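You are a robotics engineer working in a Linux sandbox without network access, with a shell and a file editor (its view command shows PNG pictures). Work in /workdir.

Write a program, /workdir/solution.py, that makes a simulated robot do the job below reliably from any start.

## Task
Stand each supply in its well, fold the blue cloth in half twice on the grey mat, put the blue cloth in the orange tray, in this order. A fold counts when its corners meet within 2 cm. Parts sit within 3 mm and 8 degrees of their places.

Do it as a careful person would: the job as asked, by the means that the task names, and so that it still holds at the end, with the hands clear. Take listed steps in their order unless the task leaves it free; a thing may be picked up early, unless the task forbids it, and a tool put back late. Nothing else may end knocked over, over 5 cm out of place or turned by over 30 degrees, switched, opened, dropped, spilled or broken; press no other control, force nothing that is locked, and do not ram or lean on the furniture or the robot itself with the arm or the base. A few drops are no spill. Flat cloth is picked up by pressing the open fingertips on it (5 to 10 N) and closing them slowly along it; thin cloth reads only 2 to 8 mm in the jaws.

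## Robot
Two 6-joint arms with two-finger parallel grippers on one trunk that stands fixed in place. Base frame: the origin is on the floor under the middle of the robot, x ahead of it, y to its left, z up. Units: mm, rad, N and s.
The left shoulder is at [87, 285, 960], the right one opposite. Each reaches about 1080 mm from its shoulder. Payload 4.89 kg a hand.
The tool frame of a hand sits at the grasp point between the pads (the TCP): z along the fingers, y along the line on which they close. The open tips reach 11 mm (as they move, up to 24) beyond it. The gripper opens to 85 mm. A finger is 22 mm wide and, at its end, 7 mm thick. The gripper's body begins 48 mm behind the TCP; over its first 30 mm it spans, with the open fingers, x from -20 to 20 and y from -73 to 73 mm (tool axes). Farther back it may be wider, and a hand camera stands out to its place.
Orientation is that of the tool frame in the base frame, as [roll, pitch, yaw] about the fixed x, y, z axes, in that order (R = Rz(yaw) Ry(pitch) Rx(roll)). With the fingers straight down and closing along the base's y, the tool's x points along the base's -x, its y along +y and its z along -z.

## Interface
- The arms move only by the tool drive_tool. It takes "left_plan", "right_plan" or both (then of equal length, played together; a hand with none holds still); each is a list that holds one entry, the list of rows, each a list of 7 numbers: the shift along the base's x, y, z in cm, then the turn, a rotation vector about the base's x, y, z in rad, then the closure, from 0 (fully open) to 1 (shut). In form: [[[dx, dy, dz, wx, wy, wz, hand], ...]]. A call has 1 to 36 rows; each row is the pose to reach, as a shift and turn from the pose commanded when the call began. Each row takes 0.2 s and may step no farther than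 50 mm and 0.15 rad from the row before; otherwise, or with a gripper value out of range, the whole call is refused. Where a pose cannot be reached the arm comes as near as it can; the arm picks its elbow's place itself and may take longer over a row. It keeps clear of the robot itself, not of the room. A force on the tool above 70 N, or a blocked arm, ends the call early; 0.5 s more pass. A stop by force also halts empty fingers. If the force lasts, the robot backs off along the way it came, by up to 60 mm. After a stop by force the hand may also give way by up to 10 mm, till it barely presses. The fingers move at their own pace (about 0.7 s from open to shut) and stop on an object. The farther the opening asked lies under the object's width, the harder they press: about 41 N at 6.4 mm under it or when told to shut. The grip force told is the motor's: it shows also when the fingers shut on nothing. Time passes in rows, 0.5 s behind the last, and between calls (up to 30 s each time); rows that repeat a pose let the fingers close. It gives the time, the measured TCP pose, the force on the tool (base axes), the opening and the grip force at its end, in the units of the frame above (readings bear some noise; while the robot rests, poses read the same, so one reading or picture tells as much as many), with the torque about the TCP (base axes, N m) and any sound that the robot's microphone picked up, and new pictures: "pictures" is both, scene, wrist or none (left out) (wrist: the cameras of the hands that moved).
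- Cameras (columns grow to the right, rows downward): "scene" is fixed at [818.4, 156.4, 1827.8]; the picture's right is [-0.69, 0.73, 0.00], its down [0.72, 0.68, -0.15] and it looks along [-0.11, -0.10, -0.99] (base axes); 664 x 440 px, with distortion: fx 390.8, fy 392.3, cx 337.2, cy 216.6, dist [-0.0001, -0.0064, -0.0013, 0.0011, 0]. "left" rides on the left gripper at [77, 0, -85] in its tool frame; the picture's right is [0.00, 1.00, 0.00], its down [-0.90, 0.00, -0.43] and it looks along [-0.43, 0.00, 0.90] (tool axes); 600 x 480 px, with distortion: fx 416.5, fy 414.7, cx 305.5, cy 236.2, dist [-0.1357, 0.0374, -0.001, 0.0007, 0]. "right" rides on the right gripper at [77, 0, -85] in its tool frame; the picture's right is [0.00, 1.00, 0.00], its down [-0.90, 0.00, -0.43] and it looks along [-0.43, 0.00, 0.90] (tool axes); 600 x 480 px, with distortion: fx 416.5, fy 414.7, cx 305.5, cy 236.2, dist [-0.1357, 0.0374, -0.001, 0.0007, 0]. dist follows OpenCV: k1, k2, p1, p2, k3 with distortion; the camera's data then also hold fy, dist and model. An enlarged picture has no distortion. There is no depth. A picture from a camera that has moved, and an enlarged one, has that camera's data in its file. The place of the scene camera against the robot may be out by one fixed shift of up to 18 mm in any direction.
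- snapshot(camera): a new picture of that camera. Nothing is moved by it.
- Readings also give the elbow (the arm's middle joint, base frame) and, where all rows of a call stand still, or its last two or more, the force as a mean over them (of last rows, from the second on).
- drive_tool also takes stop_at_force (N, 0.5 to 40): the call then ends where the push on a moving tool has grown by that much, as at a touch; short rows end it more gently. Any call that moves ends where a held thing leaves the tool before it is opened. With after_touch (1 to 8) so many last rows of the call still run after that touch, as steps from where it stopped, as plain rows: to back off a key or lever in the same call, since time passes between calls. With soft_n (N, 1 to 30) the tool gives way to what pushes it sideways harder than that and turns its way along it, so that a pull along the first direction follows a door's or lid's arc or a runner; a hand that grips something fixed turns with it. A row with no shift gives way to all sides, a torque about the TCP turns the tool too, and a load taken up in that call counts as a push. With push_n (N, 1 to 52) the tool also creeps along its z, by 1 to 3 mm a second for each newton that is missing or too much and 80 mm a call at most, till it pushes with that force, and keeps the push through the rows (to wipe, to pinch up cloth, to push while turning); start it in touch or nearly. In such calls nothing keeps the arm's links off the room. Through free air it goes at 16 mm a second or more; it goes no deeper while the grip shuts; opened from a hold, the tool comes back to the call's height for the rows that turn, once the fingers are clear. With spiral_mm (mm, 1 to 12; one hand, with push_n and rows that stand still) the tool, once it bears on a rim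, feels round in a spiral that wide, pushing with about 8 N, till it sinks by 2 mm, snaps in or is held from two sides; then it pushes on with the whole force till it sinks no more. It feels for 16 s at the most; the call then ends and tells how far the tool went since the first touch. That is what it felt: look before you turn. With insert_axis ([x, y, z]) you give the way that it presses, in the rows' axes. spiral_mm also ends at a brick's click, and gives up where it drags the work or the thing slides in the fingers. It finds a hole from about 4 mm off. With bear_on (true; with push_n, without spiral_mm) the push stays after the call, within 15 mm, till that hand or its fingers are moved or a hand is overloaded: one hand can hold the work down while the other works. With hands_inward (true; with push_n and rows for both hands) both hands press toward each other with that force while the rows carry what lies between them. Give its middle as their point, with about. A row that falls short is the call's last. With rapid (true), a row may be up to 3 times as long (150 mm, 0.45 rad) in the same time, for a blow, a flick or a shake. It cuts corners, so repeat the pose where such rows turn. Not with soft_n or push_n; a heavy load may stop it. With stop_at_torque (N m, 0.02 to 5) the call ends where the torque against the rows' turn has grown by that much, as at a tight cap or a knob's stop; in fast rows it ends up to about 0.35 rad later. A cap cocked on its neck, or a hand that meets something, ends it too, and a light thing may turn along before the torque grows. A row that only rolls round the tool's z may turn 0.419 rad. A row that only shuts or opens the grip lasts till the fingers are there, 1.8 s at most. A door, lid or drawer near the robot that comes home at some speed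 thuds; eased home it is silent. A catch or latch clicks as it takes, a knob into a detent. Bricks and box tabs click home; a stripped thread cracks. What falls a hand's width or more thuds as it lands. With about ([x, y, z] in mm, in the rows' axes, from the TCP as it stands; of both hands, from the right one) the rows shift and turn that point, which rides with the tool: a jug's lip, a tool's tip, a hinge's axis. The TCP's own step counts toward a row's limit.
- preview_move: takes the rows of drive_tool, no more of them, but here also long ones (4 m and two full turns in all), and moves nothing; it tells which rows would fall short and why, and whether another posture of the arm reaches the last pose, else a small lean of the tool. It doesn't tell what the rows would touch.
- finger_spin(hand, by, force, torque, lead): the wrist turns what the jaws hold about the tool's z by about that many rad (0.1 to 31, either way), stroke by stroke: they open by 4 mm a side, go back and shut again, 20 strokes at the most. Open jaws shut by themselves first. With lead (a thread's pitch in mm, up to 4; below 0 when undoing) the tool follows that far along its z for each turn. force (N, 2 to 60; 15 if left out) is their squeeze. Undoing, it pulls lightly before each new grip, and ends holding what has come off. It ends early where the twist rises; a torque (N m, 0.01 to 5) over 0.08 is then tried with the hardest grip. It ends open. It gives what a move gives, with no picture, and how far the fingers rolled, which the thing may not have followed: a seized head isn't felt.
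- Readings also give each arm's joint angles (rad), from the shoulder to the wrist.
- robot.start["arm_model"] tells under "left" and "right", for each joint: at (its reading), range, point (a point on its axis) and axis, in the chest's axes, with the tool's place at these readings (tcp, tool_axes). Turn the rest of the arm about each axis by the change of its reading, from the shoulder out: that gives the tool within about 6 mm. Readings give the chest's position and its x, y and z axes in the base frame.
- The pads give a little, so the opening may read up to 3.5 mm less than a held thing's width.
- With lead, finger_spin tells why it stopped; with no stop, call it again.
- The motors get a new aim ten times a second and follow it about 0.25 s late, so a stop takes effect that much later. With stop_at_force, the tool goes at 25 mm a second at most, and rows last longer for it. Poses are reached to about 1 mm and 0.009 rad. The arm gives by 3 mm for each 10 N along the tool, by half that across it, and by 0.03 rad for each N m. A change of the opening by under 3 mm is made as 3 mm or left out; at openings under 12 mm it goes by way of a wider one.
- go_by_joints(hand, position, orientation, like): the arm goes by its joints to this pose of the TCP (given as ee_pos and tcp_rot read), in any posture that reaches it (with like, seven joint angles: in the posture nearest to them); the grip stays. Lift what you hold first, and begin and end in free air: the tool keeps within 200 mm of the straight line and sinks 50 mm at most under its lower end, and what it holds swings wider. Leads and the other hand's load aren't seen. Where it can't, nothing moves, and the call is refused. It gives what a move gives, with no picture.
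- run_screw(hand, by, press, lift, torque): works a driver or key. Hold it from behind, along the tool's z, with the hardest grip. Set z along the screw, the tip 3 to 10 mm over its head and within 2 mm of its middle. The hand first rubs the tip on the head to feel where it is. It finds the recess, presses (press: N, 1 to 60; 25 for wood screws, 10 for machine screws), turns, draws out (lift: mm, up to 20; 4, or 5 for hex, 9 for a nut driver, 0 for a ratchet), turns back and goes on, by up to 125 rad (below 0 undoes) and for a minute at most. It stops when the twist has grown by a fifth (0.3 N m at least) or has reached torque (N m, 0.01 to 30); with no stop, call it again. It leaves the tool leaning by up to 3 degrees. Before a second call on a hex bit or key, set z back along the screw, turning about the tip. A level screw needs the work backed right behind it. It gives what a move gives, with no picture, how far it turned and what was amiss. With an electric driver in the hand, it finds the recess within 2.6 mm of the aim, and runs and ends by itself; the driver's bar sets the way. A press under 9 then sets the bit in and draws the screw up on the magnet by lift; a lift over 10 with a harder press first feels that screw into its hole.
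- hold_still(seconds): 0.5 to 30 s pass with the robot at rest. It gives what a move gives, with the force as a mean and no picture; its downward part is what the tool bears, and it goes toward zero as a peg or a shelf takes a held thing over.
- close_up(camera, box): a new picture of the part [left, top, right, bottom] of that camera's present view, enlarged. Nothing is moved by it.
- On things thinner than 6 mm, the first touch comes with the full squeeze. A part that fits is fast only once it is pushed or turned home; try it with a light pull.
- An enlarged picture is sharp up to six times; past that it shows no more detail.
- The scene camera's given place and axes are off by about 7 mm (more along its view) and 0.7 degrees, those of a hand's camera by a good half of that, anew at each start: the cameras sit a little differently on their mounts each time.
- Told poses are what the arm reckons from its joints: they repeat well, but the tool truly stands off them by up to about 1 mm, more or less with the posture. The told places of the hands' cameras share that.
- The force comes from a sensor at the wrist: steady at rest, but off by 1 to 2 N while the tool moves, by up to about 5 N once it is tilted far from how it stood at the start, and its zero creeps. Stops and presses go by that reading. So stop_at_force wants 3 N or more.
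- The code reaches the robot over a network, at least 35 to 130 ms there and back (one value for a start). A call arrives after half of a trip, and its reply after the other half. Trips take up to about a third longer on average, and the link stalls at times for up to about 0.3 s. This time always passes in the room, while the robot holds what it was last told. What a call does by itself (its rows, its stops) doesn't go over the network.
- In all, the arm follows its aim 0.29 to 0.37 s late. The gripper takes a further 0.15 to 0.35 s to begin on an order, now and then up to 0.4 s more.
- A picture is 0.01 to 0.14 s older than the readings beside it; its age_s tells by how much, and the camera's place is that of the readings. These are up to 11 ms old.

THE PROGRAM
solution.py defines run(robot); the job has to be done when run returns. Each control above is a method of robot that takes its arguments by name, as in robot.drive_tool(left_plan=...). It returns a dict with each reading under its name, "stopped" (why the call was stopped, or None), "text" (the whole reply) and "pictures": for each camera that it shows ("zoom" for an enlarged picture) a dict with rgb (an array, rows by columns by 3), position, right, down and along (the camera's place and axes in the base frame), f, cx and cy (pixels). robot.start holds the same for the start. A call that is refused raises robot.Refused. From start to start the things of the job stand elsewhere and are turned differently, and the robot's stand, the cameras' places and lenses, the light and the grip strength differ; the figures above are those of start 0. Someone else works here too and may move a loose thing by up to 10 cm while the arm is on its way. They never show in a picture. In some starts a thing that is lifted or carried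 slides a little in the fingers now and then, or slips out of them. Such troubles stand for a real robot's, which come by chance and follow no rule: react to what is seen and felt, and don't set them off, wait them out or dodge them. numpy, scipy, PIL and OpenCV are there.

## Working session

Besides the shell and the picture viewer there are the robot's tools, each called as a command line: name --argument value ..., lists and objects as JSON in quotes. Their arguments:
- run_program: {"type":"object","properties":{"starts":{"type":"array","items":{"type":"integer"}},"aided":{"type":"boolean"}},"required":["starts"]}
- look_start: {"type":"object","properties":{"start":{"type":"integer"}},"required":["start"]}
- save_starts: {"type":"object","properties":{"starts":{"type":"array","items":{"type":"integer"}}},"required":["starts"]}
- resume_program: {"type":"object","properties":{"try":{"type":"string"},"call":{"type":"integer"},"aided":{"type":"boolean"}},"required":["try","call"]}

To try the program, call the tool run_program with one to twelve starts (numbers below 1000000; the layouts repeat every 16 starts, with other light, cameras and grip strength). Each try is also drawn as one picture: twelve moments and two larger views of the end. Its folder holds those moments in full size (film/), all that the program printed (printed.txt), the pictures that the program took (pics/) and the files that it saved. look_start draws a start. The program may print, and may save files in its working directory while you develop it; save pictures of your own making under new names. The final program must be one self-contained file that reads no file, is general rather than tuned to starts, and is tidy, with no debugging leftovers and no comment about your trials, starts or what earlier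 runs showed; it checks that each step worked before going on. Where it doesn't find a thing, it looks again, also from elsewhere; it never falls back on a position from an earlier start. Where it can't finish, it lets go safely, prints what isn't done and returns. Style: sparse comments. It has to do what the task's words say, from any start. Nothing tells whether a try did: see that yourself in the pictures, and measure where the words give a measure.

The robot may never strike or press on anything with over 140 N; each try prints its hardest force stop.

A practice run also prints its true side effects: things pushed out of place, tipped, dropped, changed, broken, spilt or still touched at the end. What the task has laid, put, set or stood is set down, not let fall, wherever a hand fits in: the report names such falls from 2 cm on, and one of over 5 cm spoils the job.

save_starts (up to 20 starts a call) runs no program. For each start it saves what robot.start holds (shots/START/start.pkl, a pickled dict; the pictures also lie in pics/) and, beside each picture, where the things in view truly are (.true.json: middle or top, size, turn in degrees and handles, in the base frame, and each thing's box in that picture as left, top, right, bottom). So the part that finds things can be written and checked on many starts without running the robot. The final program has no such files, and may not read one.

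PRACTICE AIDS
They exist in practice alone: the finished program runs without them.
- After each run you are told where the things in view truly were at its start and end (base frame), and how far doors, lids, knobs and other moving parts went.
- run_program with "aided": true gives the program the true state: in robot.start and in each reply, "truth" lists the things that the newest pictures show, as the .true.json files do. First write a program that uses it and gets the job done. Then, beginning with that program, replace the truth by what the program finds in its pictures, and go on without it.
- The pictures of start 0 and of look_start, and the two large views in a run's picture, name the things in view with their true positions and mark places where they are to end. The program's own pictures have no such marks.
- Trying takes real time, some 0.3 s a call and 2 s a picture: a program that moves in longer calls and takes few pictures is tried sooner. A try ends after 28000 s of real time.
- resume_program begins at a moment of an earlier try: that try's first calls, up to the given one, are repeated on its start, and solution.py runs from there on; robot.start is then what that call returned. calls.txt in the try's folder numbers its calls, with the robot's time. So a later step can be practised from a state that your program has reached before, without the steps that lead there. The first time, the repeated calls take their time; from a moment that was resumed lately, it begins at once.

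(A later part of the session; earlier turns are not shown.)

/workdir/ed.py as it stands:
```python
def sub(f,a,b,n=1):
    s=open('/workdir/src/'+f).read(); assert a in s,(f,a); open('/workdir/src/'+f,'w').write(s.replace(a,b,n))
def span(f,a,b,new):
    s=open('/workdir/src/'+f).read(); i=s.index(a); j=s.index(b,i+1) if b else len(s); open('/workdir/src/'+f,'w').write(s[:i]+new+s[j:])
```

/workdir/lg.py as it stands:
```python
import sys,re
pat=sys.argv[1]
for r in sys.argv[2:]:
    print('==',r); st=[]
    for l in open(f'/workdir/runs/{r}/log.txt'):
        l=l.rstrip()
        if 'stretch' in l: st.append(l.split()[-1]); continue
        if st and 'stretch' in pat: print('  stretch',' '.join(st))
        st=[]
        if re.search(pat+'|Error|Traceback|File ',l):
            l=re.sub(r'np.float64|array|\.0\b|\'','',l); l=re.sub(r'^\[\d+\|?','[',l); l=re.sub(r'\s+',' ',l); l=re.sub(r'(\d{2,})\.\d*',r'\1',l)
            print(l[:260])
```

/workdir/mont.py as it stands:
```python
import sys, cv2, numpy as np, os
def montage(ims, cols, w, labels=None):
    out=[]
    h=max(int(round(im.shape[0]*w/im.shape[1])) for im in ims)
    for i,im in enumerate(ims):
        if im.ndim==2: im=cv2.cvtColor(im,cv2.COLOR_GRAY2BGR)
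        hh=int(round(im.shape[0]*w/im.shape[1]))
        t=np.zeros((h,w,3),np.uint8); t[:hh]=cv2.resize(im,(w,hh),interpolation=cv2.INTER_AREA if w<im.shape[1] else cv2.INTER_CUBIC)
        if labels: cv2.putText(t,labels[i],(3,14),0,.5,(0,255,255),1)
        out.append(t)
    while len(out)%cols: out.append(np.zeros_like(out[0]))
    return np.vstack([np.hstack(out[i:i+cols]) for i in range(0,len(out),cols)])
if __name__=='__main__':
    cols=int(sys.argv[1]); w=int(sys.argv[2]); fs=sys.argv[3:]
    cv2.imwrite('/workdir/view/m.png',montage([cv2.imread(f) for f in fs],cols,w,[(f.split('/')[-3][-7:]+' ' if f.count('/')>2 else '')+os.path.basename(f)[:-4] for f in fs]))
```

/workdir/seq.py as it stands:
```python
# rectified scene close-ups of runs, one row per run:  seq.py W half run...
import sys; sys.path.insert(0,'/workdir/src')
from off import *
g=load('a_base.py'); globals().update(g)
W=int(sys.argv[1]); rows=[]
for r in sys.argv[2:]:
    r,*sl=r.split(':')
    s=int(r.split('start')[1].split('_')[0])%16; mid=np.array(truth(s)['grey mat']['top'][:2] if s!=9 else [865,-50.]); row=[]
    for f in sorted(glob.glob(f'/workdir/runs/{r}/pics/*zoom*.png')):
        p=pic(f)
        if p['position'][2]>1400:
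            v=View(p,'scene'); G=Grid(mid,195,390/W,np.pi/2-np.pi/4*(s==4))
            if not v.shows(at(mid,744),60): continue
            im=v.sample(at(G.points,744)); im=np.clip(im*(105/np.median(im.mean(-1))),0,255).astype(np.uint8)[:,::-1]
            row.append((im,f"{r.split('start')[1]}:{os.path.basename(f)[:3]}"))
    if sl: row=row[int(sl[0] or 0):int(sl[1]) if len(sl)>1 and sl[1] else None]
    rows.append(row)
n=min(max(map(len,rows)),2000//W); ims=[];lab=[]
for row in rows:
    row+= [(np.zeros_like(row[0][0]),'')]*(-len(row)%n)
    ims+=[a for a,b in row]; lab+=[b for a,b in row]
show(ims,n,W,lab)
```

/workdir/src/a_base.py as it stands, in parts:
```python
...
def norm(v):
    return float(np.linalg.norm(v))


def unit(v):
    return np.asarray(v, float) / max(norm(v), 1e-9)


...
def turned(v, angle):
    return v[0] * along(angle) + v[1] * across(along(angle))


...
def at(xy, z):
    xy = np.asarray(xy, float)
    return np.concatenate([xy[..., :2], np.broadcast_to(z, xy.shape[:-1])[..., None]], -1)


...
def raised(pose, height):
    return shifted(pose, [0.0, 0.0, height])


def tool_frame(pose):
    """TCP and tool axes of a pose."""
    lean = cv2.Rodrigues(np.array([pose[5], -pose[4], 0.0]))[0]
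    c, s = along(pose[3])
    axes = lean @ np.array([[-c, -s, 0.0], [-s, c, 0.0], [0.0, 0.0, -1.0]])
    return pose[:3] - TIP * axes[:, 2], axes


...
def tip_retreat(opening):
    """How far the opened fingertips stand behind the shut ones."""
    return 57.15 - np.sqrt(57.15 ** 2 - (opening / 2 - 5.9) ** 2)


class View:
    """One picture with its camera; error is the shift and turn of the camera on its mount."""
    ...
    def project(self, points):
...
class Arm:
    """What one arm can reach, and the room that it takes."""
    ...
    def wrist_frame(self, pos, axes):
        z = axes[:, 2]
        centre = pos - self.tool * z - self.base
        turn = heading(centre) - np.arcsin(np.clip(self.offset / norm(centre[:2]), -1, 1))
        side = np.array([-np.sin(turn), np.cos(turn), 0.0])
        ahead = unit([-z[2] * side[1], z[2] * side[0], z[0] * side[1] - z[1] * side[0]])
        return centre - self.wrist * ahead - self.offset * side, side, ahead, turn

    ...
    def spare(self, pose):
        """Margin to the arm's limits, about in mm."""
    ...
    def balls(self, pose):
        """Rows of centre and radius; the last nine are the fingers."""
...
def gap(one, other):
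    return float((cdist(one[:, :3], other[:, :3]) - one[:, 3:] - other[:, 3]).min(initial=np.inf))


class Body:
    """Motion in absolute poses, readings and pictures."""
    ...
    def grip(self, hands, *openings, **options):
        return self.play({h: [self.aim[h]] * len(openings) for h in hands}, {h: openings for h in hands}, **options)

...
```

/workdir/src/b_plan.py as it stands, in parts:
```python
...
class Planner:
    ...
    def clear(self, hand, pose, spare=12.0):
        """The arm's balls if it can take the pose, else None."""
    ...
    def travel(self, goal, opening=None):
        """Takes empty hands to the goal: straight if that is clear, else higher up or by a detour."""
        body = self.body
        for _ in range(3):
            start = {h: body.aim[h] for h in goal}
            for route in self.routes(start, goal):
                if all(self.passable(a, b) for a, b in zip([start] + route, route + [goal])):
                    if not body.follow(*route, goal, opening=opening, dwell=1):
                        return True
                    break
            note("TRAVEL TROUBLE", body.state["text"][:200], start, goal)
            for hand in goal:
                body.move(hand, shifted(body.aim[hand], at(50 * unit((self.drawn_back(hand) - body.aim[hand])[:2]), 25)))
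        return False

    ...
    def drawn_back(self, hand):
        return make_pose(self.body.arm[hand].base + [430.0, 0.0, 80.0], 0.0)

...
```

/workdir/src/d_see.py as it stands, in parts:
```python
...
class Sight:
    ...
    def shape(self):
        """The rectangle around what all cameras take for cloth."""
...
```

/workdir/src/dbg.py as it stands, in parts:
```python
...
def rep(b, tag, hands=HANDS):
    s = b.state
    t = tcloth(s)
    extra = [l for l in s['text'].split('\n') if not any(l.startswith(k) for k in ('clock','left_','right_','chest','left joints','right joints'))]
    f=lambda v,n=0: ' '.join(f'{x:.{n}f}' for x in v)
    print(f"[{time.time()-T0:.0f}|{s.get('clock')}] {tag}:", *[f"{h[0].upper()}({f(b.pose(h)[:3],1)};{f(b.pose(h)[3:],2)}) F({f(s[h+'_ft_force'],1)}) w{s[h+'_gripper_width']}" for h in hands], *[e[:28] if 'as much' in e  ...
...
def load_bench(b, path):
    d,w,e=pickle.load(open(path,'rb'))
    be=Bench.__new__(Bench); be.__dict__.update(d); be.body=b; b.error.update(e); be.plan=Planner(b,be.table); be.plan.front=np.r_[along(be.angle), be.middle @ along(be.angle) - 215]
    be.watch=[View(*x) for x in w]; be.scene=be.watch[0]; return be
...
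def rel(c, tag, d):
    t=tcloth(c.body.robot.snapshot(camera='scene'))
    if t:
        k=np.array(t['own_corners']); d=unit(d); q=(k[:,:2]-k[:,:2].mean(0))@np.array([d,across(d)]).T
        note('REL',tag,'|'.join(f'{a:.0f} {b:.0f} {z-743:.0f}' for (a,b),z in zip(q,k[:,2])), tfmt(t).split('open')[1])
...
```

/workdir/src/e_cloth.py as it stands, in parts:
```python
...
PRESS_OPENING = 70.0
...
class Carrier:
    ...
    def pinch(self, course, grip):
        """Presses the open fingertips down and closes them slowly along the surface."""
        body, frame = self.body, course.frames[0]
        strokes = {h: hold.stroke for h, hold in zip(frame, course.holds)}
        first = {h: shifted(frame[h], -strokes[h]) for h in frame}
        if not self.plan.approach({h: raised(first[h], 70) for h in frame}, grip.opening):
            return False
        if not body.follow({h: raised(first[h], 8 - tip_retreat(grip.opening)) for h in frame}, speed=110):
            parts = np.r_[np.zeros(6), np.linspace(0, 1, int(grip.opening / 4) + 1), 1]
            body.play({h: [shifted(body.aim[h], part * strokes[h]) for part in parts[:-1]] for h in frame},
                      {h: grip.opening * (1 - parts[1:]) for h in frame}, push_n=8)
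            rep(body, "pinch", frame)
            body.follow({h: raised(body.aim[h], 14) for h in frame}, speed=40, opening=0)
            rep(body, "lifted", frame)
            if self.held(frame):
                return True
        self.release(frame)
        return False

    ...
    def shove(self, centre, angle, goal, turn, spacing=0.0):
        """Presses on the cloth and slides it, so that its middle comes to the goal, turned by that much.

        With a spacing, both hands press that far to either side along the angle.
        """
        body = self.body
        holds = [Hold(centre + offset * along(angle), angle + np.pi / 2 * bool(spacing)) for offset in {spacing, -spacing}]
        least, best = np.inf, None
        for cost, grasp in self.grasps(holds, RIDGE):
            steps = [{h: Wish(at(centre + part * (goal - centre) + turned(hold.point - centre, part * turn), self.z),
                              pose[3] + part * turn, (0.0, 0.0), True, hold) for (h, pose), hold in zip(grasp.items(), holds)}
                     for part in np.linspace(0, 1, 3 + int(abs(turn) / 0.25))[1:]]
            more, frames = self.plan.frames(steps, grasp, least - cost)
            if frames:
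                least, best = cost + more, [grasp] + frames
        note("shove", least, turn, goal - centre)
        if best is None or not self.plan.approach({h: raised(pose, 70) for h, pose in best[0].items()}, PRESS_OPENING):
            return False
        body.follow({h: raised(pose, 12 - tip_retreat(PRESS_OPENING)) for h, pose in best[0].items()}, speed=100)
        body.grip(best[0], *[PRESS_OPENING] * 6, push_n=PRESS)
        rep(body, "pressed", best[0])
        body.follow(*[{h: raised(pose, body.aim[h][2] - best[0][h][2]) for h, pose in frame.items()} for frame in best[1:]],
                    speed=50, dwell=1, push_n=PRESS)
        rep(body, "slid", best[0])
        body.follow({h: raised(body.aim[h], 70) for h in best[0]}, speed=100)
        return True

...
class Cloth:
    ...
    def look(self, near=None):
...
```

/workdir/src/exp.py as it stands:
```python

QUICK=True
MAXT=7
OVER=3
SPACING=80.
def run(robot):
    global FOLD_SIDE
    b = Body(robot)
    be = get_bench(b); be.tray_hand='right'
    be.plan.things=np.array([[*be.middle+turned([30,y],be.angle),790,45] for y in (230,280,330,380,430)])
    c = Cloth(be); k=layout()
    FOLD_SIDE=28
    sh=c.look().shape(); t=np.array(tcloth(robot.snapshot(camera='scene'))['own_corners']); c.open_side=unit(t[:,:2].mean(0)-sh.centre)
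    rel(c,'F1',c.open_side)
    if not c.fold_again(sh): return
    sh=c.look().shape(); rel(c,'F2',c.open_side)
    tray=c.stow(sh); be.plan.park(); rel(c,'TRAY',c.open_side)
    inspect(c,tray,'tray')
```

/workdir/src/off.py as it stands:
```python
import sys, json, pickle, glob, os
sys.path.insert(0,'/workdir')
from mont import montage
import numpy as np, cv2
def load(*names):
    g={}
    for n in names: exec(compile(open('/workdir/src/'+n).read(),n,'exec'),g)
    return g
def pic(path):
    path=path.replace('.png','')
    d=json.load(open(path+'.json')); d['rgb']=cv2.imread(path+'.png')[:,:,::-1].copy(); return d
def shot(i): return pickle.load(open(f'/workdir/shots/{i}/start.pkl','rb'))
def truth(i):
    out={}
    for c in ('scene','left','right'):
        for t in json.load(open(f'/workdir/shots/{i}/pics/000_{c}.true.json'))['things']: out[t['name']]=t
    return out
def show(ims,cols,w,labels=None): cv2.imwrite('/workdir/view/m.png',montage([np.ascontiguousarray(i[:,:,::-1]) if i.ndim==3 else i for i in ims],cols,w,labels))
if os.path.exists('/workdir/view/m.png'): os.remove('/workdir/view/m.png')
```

```bash
cd /workdir; r=$(ls runs | tail -1); echo $r; python3 lg.py 'REL|shove|press|slid|overh|edge|pinch|laid|TROU' $r; python3 mont.py 4 480 $(ls runs/$r/pics/*.png | tail -n +4 | head -24)
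```

```text
034_start7
== 034_start7
[] REL F1 -3 -128 0|-0 121 0|3 132 3|0 -124 0 0.52 gaps 249 256 5 12 260 245
[] shove 2 1.54 [-94 -45]
[137] pressed: L(842 -26 747;-1.54 0.01 -0.27) F(1 1 1.4) w70 R(845 -177 737;-1.54 0.00 -0.00) F(-0.3 0.2 0) w69 (784 29 743|788 -220 743|785 -231 746|780 25 743, 0.52, 756)
[143] slid: L(679 -145 736;-0.00 0.28 -0.00) F(1.9 1.2 5.1) w70 R(825 -144 736;-0.00 -0.09 -0.00) F(0.3 -1.1 2.5) w70 (626 -124 741|865 -205 743|875 -210 745|629 -137 739, 0.48, 761)
[] REL edge -39 -125 -5|31 118 0|35 127 2|-27 -120 -5 0.49 gaps 253 255 13 10 263 246
[] overhang 31 -0.3
[157] at edge: R(642 -121 742;-1.87 1.36 -0.42) F(3.3 -2.3 4.6) w74 (623 -128 738|864 -204 743|873 -208 745|627 -140 738, 0.49, 767)
[161] flat pinch: R(642 -121 742;-1.87 1.36 -0.42) F(4.1 -2.8 6.4) w2.9 (624 -128 744|864 -204 743|873 -208 745|627 -141 744, 0.49, 767)
[167] laid: R(848 -186 757;-1.87 -0.31 0.10) F(-0.4 0.1 0.8) w2.9 (850 -198 775|866 -204 743|876 -208 745|845 -209 765, 0.25, 775)
[] REL F2 -3 -3 6|-2 3 0|6 9 1|-1 -9 5 0.25 gaps 8 20 7 11 16 13
[] shove 0 -1.86 [-134 14]
[188] pressed: R(824 -144 738;2.16 0.01 0.00) F(-0.2 -0.1 3) w70 (862 -206 750|866 -204 743|876 -208 744|857 -212 749, 0.25, 765)
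[193] slid: R(689 -130 737;0.30 0.00 0.00) F(2 0 4.6) w71 (622 -149 741|625 -155 727|618 -164 728|616 -144 739, 0.25, 765)
[] REL edge -2 -4 -6|-5 4 -20|6 10 -16|1 -9 -9 0.25 gaps 17 21 6 13 19 18
[] TRAVEL TROUBLE clock: 204
[] TRAVEL TROUBLE clock: 207
[] TRAVEL TROUBLE clock: 210
[] REL TRAY -4 -3 -6|-3 6 -20|10 6 -16|-4 -9 -9 0.25 gaps 17 21 6 13 19 18
Traceback (most recent call last):
 File "solution.py", line 1442, in run
 File "solution.py", line 1433, in run
 File "solution.py", line 1409, in inspect
 File "solution.py", line 744, in shape
IndexError: list index out of range
```

View /workdir/view/m.png

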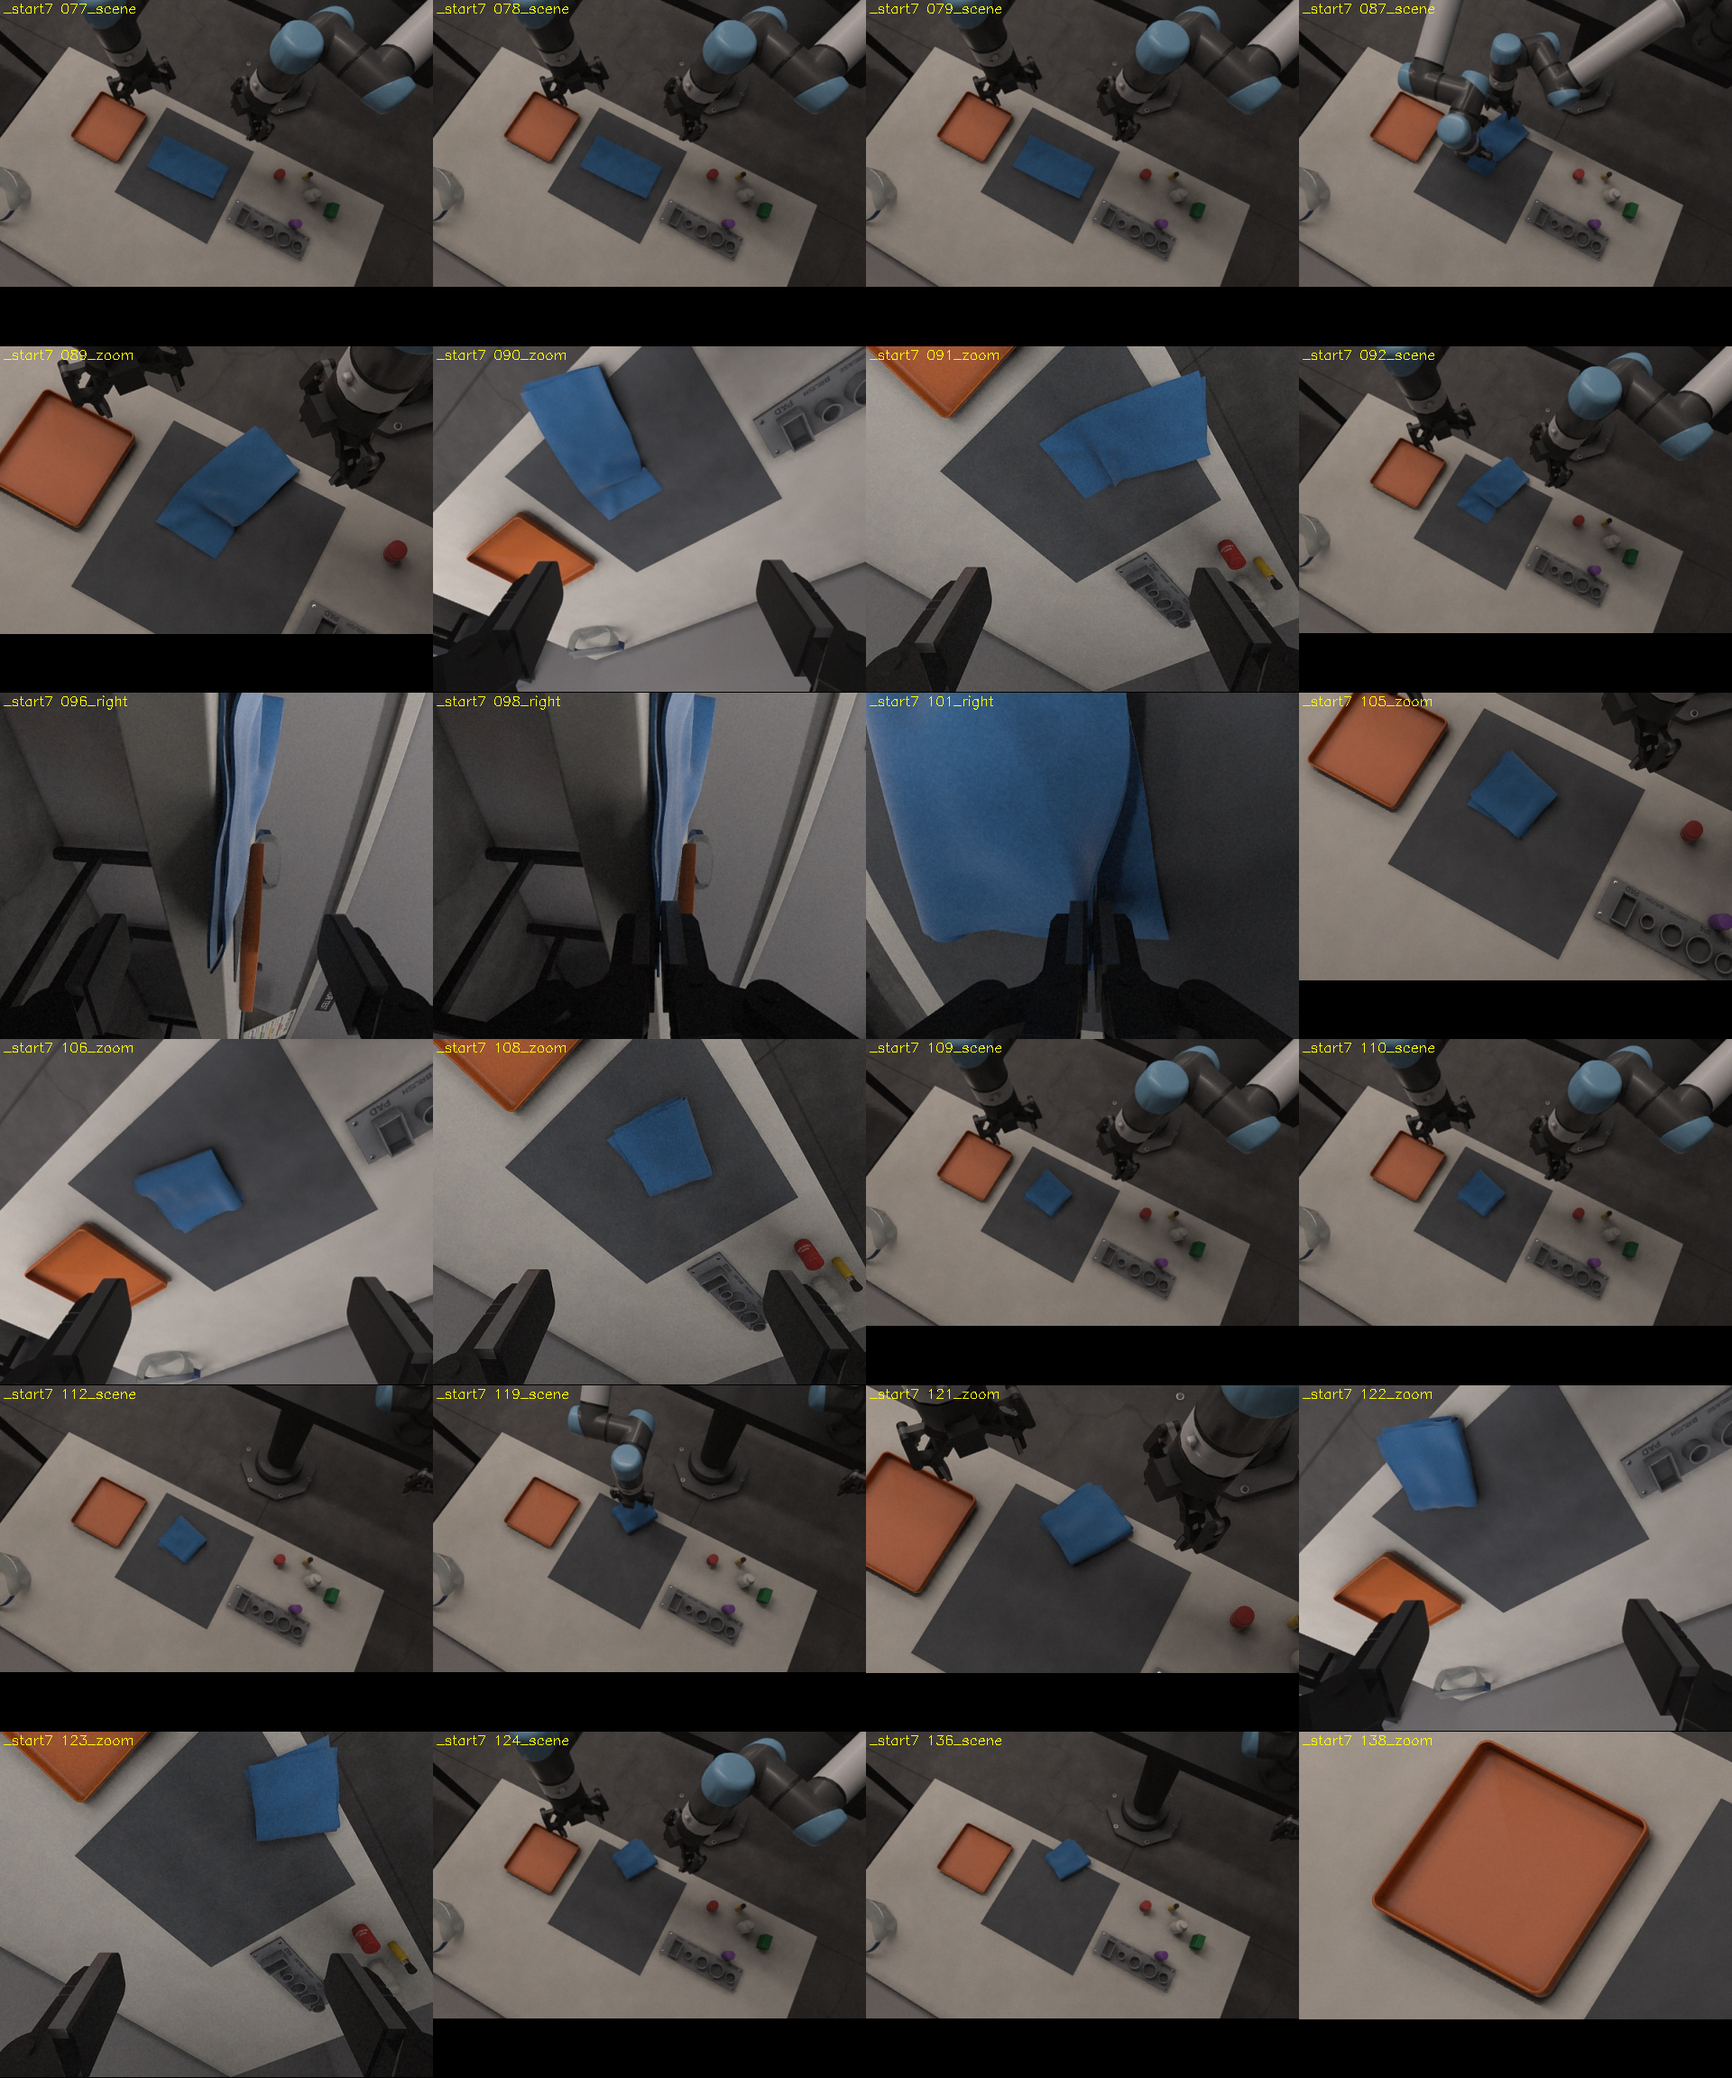

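```bash
cd /workdir && grep -A8 -m1 TROUBLE runs/034_start7/log.txt | tail -3 | cut -c1-600; grep flat runs/034_start7/log.txt | tail -1; python3 - <<'E'
import sys; sys.path.insert(0,'/workdir/src')
from off import *
g=load('a_base.py'); globals().update(g)
s=shot(7); a=Arm(s,'right'); print(a.__dict__); print(s['arm_model']['right']['range'])
E
```

```text
left_gripper_force:  {'left': array([ 728.329,   18.134, 1056.805,   -0.665,    0.216,   -0.17 ]), 'right': array([ 780.614, -203.236, 1076.209,    0.883,    0.098,    0.12 ])} {'left': array([ 490.2,  420. , 1040. ,    0. ,    0. ,    0. ]), 'right': array([ 590.901, -160.414,  744.102,   -1.274,    1.359,    0.416])}
[304] TRAVEL TROUBLE clock: 207.7
left_ee_pos: [482.3, 433.9, 1075.4]
[298] flat 0.7 right 0.0 1 0.15 (np.float64(0.7822128895756593), 0.9)
{'base': array([  60.032, -420.024,  960.   ]), 'offset': np.float64(134.04240000000001), 'upper': 425.0698281525695, 'fore': 392.0458207449832, 'wrist': np.float64(99.99659999999997), 'tool': np.float64(241.9734)}
[[-2.96706, 2.96706], [-1.65806, 1.95477], [0.0, 0.0], [0.03491, 2.86234], [-1.15192, 4.76475], [-2.96706, 2.96706], [-3.05433, 3.05433]]
```

```bash
cd /workdir && cat > /tmp/t4.py <<'E'
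import sys; sys.path.insert(0,'/workdir/src')
from off import *
g=load('a_base.py','b_plan.py','c_room.py','d_see.py','e_cloth.py','dbg.py'); globals().update(g)
class R: pass
r=R(); r.start=shot(7); b=Body(r); be=load_bench(b,'/workdir/runs/033_start7/bench.pkl')
s=np.array([ 780.614, -203.236, 1076.209,    0.883,    0.098,    0.12 ]); e=np.array([ 590.901, -160.414,  744.102,   -1.274,    1.359,    0.416])
a=b.arm['right']
for p in [*np.linspace(s,raised(e,190),8),*np.linspace(raised(e,190),e,4)]:
    pos,ax=tool_frame(p); w,side,ah,turn=a.wrist_frame(pos,ax)
    print(p.round(2),round(a.spare(p)),round(norm(w)),round(ax[:,2]@side,2),round(turn,2),be.plan.clear('right',p) is not None, gap(a.balls(p),b.arm['left'].balls(be.plan.drawn_back('left'))))
E
python3 /tmp/t4.py; grep -A12 -m1 TROUBLE runs/034_start7/log.txt | cut -c1-200; tail -25 runs/034_start7/calls.txt | tr '\n' ';'
```

```text
[ 780.61 -203.24 1076.21    0.88    0.1     0.12] 107 710 0.11 0.07 True 435.82935584773327
[ 753.51 -197.12 1055.91    0.57    0.28    0.16] 193 625 0.14 0.07 True 415.4885602348879
[ 726.41 -191.   1035.61    0.27    0.46    0.2 ] 276 541 0.16 0.08 True 406.2286842575362
[ 699.31 -184.88 1015.31   -0.04    0.64    0.25] 262 462 0.18 0.08 True 402.7654849714073
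[ 672.21 -178.77  995.     -0.35    0.82    0.29] 192 392 0.19 0.09 True 402.6099629863485
[ 645.1  -172.65  974.7    -0.66    1.      0.33] 138 338 0.18 0.11 True 406.75839008478863
[ 618.   -166.53  954.4    -0.97    1.18    0.37] 106 306 0.16 0.13 True 420.31309967991194
[ 590.9  -160.41  934.1    -1.27    1.36    0.42] 103 303 0.13 0.17 True 432.95812584870816
[ 590.9  -160.41  934.1    -1.27    1.36    0.42] 103 303 0.13 0.17 True 432.95812584870816
[ 590.9  -160.41  870.77   -1.27    1.36    0.42] 126 326 0.13 0.17 True 434.45096073951174
[ 590.9  -160.41  807.44   -1.27    1.36    0.42] 160 360 0.13 0.17 True 435.76704557127243
[ 590.9  -160.41  744.1    -1.27    1.36    0.42] 200 400 0.13 0.17 True 435.90723630521495
[301] TRAVEL TROUBLE clock: 204.6
left_ee_pos: [499.0, 404.3, 1062.0]
left_tcp_rot: [-3.13, 0.005, 3.116]
left_ft_force: [0.8, -0.2, 0.7]
left_wrist_torque: [0.03, 0.11, 0.02]
left_gripper_width: 75.2
left_gripper_force:  {'left': array([ 728.329,   18.134, 1056.805,   -0.665,    0.216,   -0.17 ]), 'right': array([ 780.614, -203.236, 1076.209,    0.883,    0.098,    0.12 ])} {'left': array([ 490.2,
[304] TRAVEL TROUBLE clock: 207.7
left_ee_pos: [482.3, 433.9, 1075.4]
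left_tcp_rot: [-3.14, 0.0, 3.124]
left_ft_force: [0.7, 1.0, 0.4]
left_wrist_torque: [-0.13, 0.1, 0.0]
left_gripper_width: 75.2
89 180.2 s snapshot;90 185.2 s drive_tool;91 186.8 s drive_tool;92 188.7 s drive_tool;93 193.2 s drive_tool;94 194.8 s drive_tool;95 194.9 s snapshot;96 198.1 s drive_tool;97 198.2 s close_up;98 198.3 s close_up;99 198.5 s close_up;100 198.7 s snapshot;101 204.6 s drive_tool;102 205.8 s drive_tool;103 206.7 s drive_tool;104 207.7 s drive_tool;105 208.8 s drive_tool;106 209.8 s drive_tool;107 210.7 s drive_tool;108 211.9 s drive_tool;109 212.8 s drive_tool;110 217.6 s drive_tool;111 217.7 s snapshot;112 218.9 s drive_tool;113 219.0 s close_up;
```

```bash
cd /workdir && python3 - <<'E'
from ed import *
sub('e_cloth.py','12 - tip_retreat(PRESS_OPENING)) for h, pose in best[0].items()}, speed=100)','2 - tip_retreat(PRESS_OPENING)) for h, pose in best[0].items()}, speed=80)')
sub('e_cloth.py','8 - tip_retreat(grip.opening)) for h in frame}, speed=110)','3 - tip_retreat(grip.opening)) for h in frame}, speed=90)')
sub('b_plan.py','body.state["text"][:200], start, goal)','goal); rep(body, "TT")')
E
python3 - <<'E'
s=open('/workdir/src/exp.py').read()
s=s.replace("    if not c.fold_again","""    for sp,tu in ((0,1.57),(80.,-1.57)):
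        c.carrier.shove(sh.centre,sh.angle,sh.centre-[15,0],tu,sp); c.open_side=turned(c.open_side,tu); sh=c.look().shape(); rel(c,'tw',c.open_side)
    if not c.fold_again""")
open('/workdir/src/exp.py','w').write(s)
E
./build.sh a_base.py b_plan.py c_room.py d_see.py e_cloth.py dbg.py exp.py logwrap.py
```

```text
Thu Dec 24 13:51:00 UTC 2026
```

resume_program --try "033_start7" --call 54 --aided true

```text
start 7: the program ran to its end; ended at 260 s after 81 calls; force stops 0; side effects: none; picture: runs/035_start7/film.png
truly, at the start (base frame, mm): glue stick middle [852.0, 297.0, 784.0], turned 159.0 degrees; small alcohol bottle middle [743.0, 312.0, 792.0], turned 167.0 degrees; grease pot middle [729.0, 189.0, 768.0], turned 4.0 degrees; dust brush middle [691.0, 273.0, 779.0], turned -114.0 degrees; scouring block middle [757.0, 388.0, 770.0], turned 93.0 degrees; blue cloth middle [865.0, -102.0, 759.0], its own corners [[881.0, 14.0, 744.0], [892.0, -81.0, 743.0], [944.0, -158.0, 743.0], [764.0, -114.0, 743.0]], 32% lying open; grey mat top [865.0, -100.0, 742.0], turned -90.0 degrees; care tray top [850.0, -420.0, 744.0], turned -90.0 degrees; orange tray middle [850.0, -420.0, 751.0], turned -90.0 degrees
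truly, at the end (base frame, mm): glue stick middle [852.0, 297.0, 784.0], turned 159.0 degrees; small alcohol bottle middle [743.0, 312.0, 792.0], turned 167.0 degrees; grease pot middle [729.0, 189.0, 768.0], turned 4.0 degrees; dust brush middle [691.0, 273.0, 779.0], turned -114.0 degrees; scouring block middle [757.0, 388.0, 770.0], turned 93.0 degrees; blue cloth middle [693.0, -84.0, 744.0], its own corners [[617.0, -112.0, 738.0], [625.0, -105.0, 722.0], [616.0, -113.0, 723.0], [614.0, -111.0, 733.0]], 27% lying open; grey mat top [865.0, -100.0, 742.0], turned -90.0 degrees; care tray top [850.0, -420.0, 744.0], turned -90.0 degrees
Traceback (most recent call last):
  File "solution.py", line 1444, in run
    _run(robot)
    ~~~~^^^^^^^
  File "solution.py", line 1435, in run
    inspect(c,tray,'tray')
    ~~~~~~~^^^^^^^^^^^^^^^
  File "solution.py", line 1409, in inspect
    S=Sight(vs,be.white,near,c.z+4); sh=S.shape(); m,hv=fit_sheet(sh); K=m+np.sign(hv@c.open_side)@hv
                                        ~~~~~~~^^
  File "solution.py", line 744, in shape
    grid = Grid(self.outlines[0].mean(0), 260, 1.0)
                ~~~~~~~~~~~~~^^^
IndexError: list index out of range
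```

```bash
cd /workdir; r=$(ls runs | tail -1); echo $r; python3 lg.py 'REL|shove|overh' $r; grep -m1 'TT:' runs/$r/log.txt; python3 seq.py 300 $r
```

```text
035_start7
== 035_start7
[] REL F1 -3 -128 0|-0 121 0|3 132 3|0 -124 0 0.52 gaps 249 256 5 12 260 245
[] shove 0 1.57 [-15 0.]
[] REL tw -9 -129 0|4 121 0|8 132 3|-3 -124 0 0.52 gaps 251 257 7 12 262 246
[] shove 2.15 -1.57 [-15 0.]
[] REL tw -6 -129 0|2 122 0|5 132 4|-1 -124 0 0.51 gaps 251 256 7 11 261 246
[] shove 2 1.57 [-60 -4.237]
[] REL edge -1 -126 -21|-4 118 0|-2 129 4|7 -121 -17 0.51 gaps 245 251 10 12 257 240
[] overhang 29 -0.01
[] REL F2 -2 4 9|-5 -5 0|5 1 3|2 0 6 0.27 gaps 13 4 7 12 9 11
[] shove 0 -2.05 [-131 15]
[] REL edge 1 1 -5|-8 -3 -21|3 2 -20|4 -0 -10 0.27 gaps 19 10 6 12 15 17
[] REL TRAY 2 1 -5|-9 1 -21|3 1 -20|3 -2 -10 0.27 gaps 19 10 6 12 15 17
Traceback (most recent call last):
 File "solution.py", line 1444, in run
 File "solution.py", line 1435, in run
 File "solution.py", line 1409, in inspect
 File "solution.py", line 744, in shape
IndexError: list index out of range
[200|245.7] TT: L(490.3 420.1 1038.2;-0.00 0.00 0.01) F(0.5 0.2 0.8) w75.2 R(594.2 -116.1 748.7;-1.23 1.33 0.41) F(3.9 -2.4 5.2) w75.2 right hand out of reach, approached as far as the arm can: row 26 (row 26: joint 4 at its end (1 is at the shoulder); short by 9.0 mm and 0.052 rad) ('617 -112 738|625 -105 722|616 -113 723|614 -111 733', 0.27, 757.0)
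```

View /workdir/view/m.png

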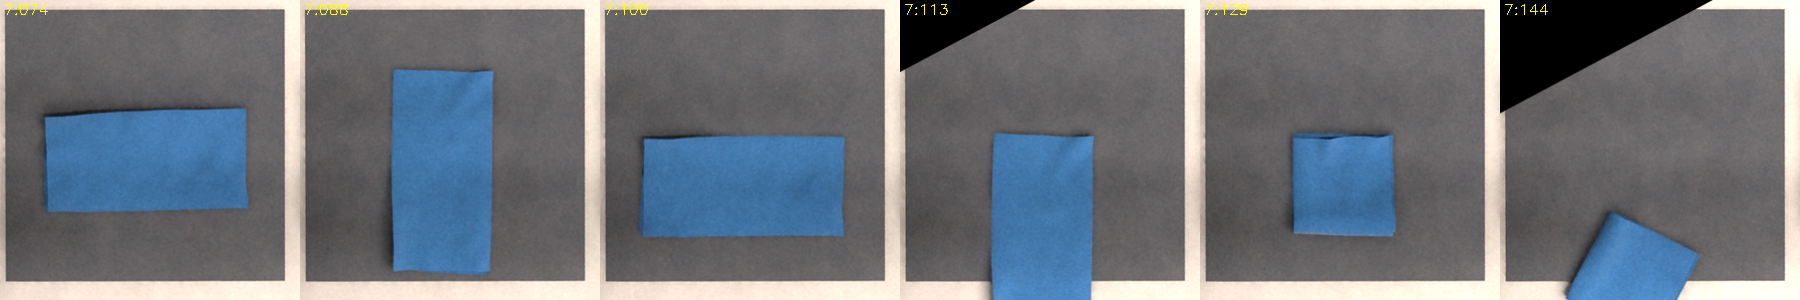

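```bash
cd /workdir
cat > /tmp/z.py <<'E'
# zoom on places in look pickles: z.py file:corner_index ...
import sys; sys.path.insert(0,'/workdir/src')
from off import *
g=load('a_base.py'); globals().update(g)
ims=[];lab=[]
for a in sys.argv[1:]:
    r,n,*js=a.split(':'); f=sorted(glob.glob(f'/workdir/runs/{r}/k*look.pkl'))[int(n)]
    vs,wh,near,z,t,*_=pickle.load(open(f,'rb')); k=np.array(t['own_corners']); V=[View(*x) for x in vs]
    for j in (js[0] if js else '0123'):
        p=k[int(j)]; p=p+20*at(unit(k.mean(0)[:2]-p[:2]),0)
        v=min(V[1:],key=lambda v:norm(v.pos-p)); c=v.project(p); h=55*v.f[0]/norm(v.pos-p)
        im=cv2.warpAffine(v.rgb,np.array([[120/h,0,120-c[0]*120/h],[0,120/h,120-c[1]*120/h]]),(240,240),flags=cv2.INTER_CUBIC)
        ims.append(im);lab.append(f'{r[-3:]}:{n}:{j} z{k[int(j),2]-743:.0f}')
show(ims,8,240,lab)
E
python3 /tmp/z.py 033_start3:1 033_start3:5 033_start14:2 033_start14:4 033_start2:1 033_start2:5 033_start15:1 033_start15:3 033_start12:1 033_start12:2
```

```text
(no output)
```

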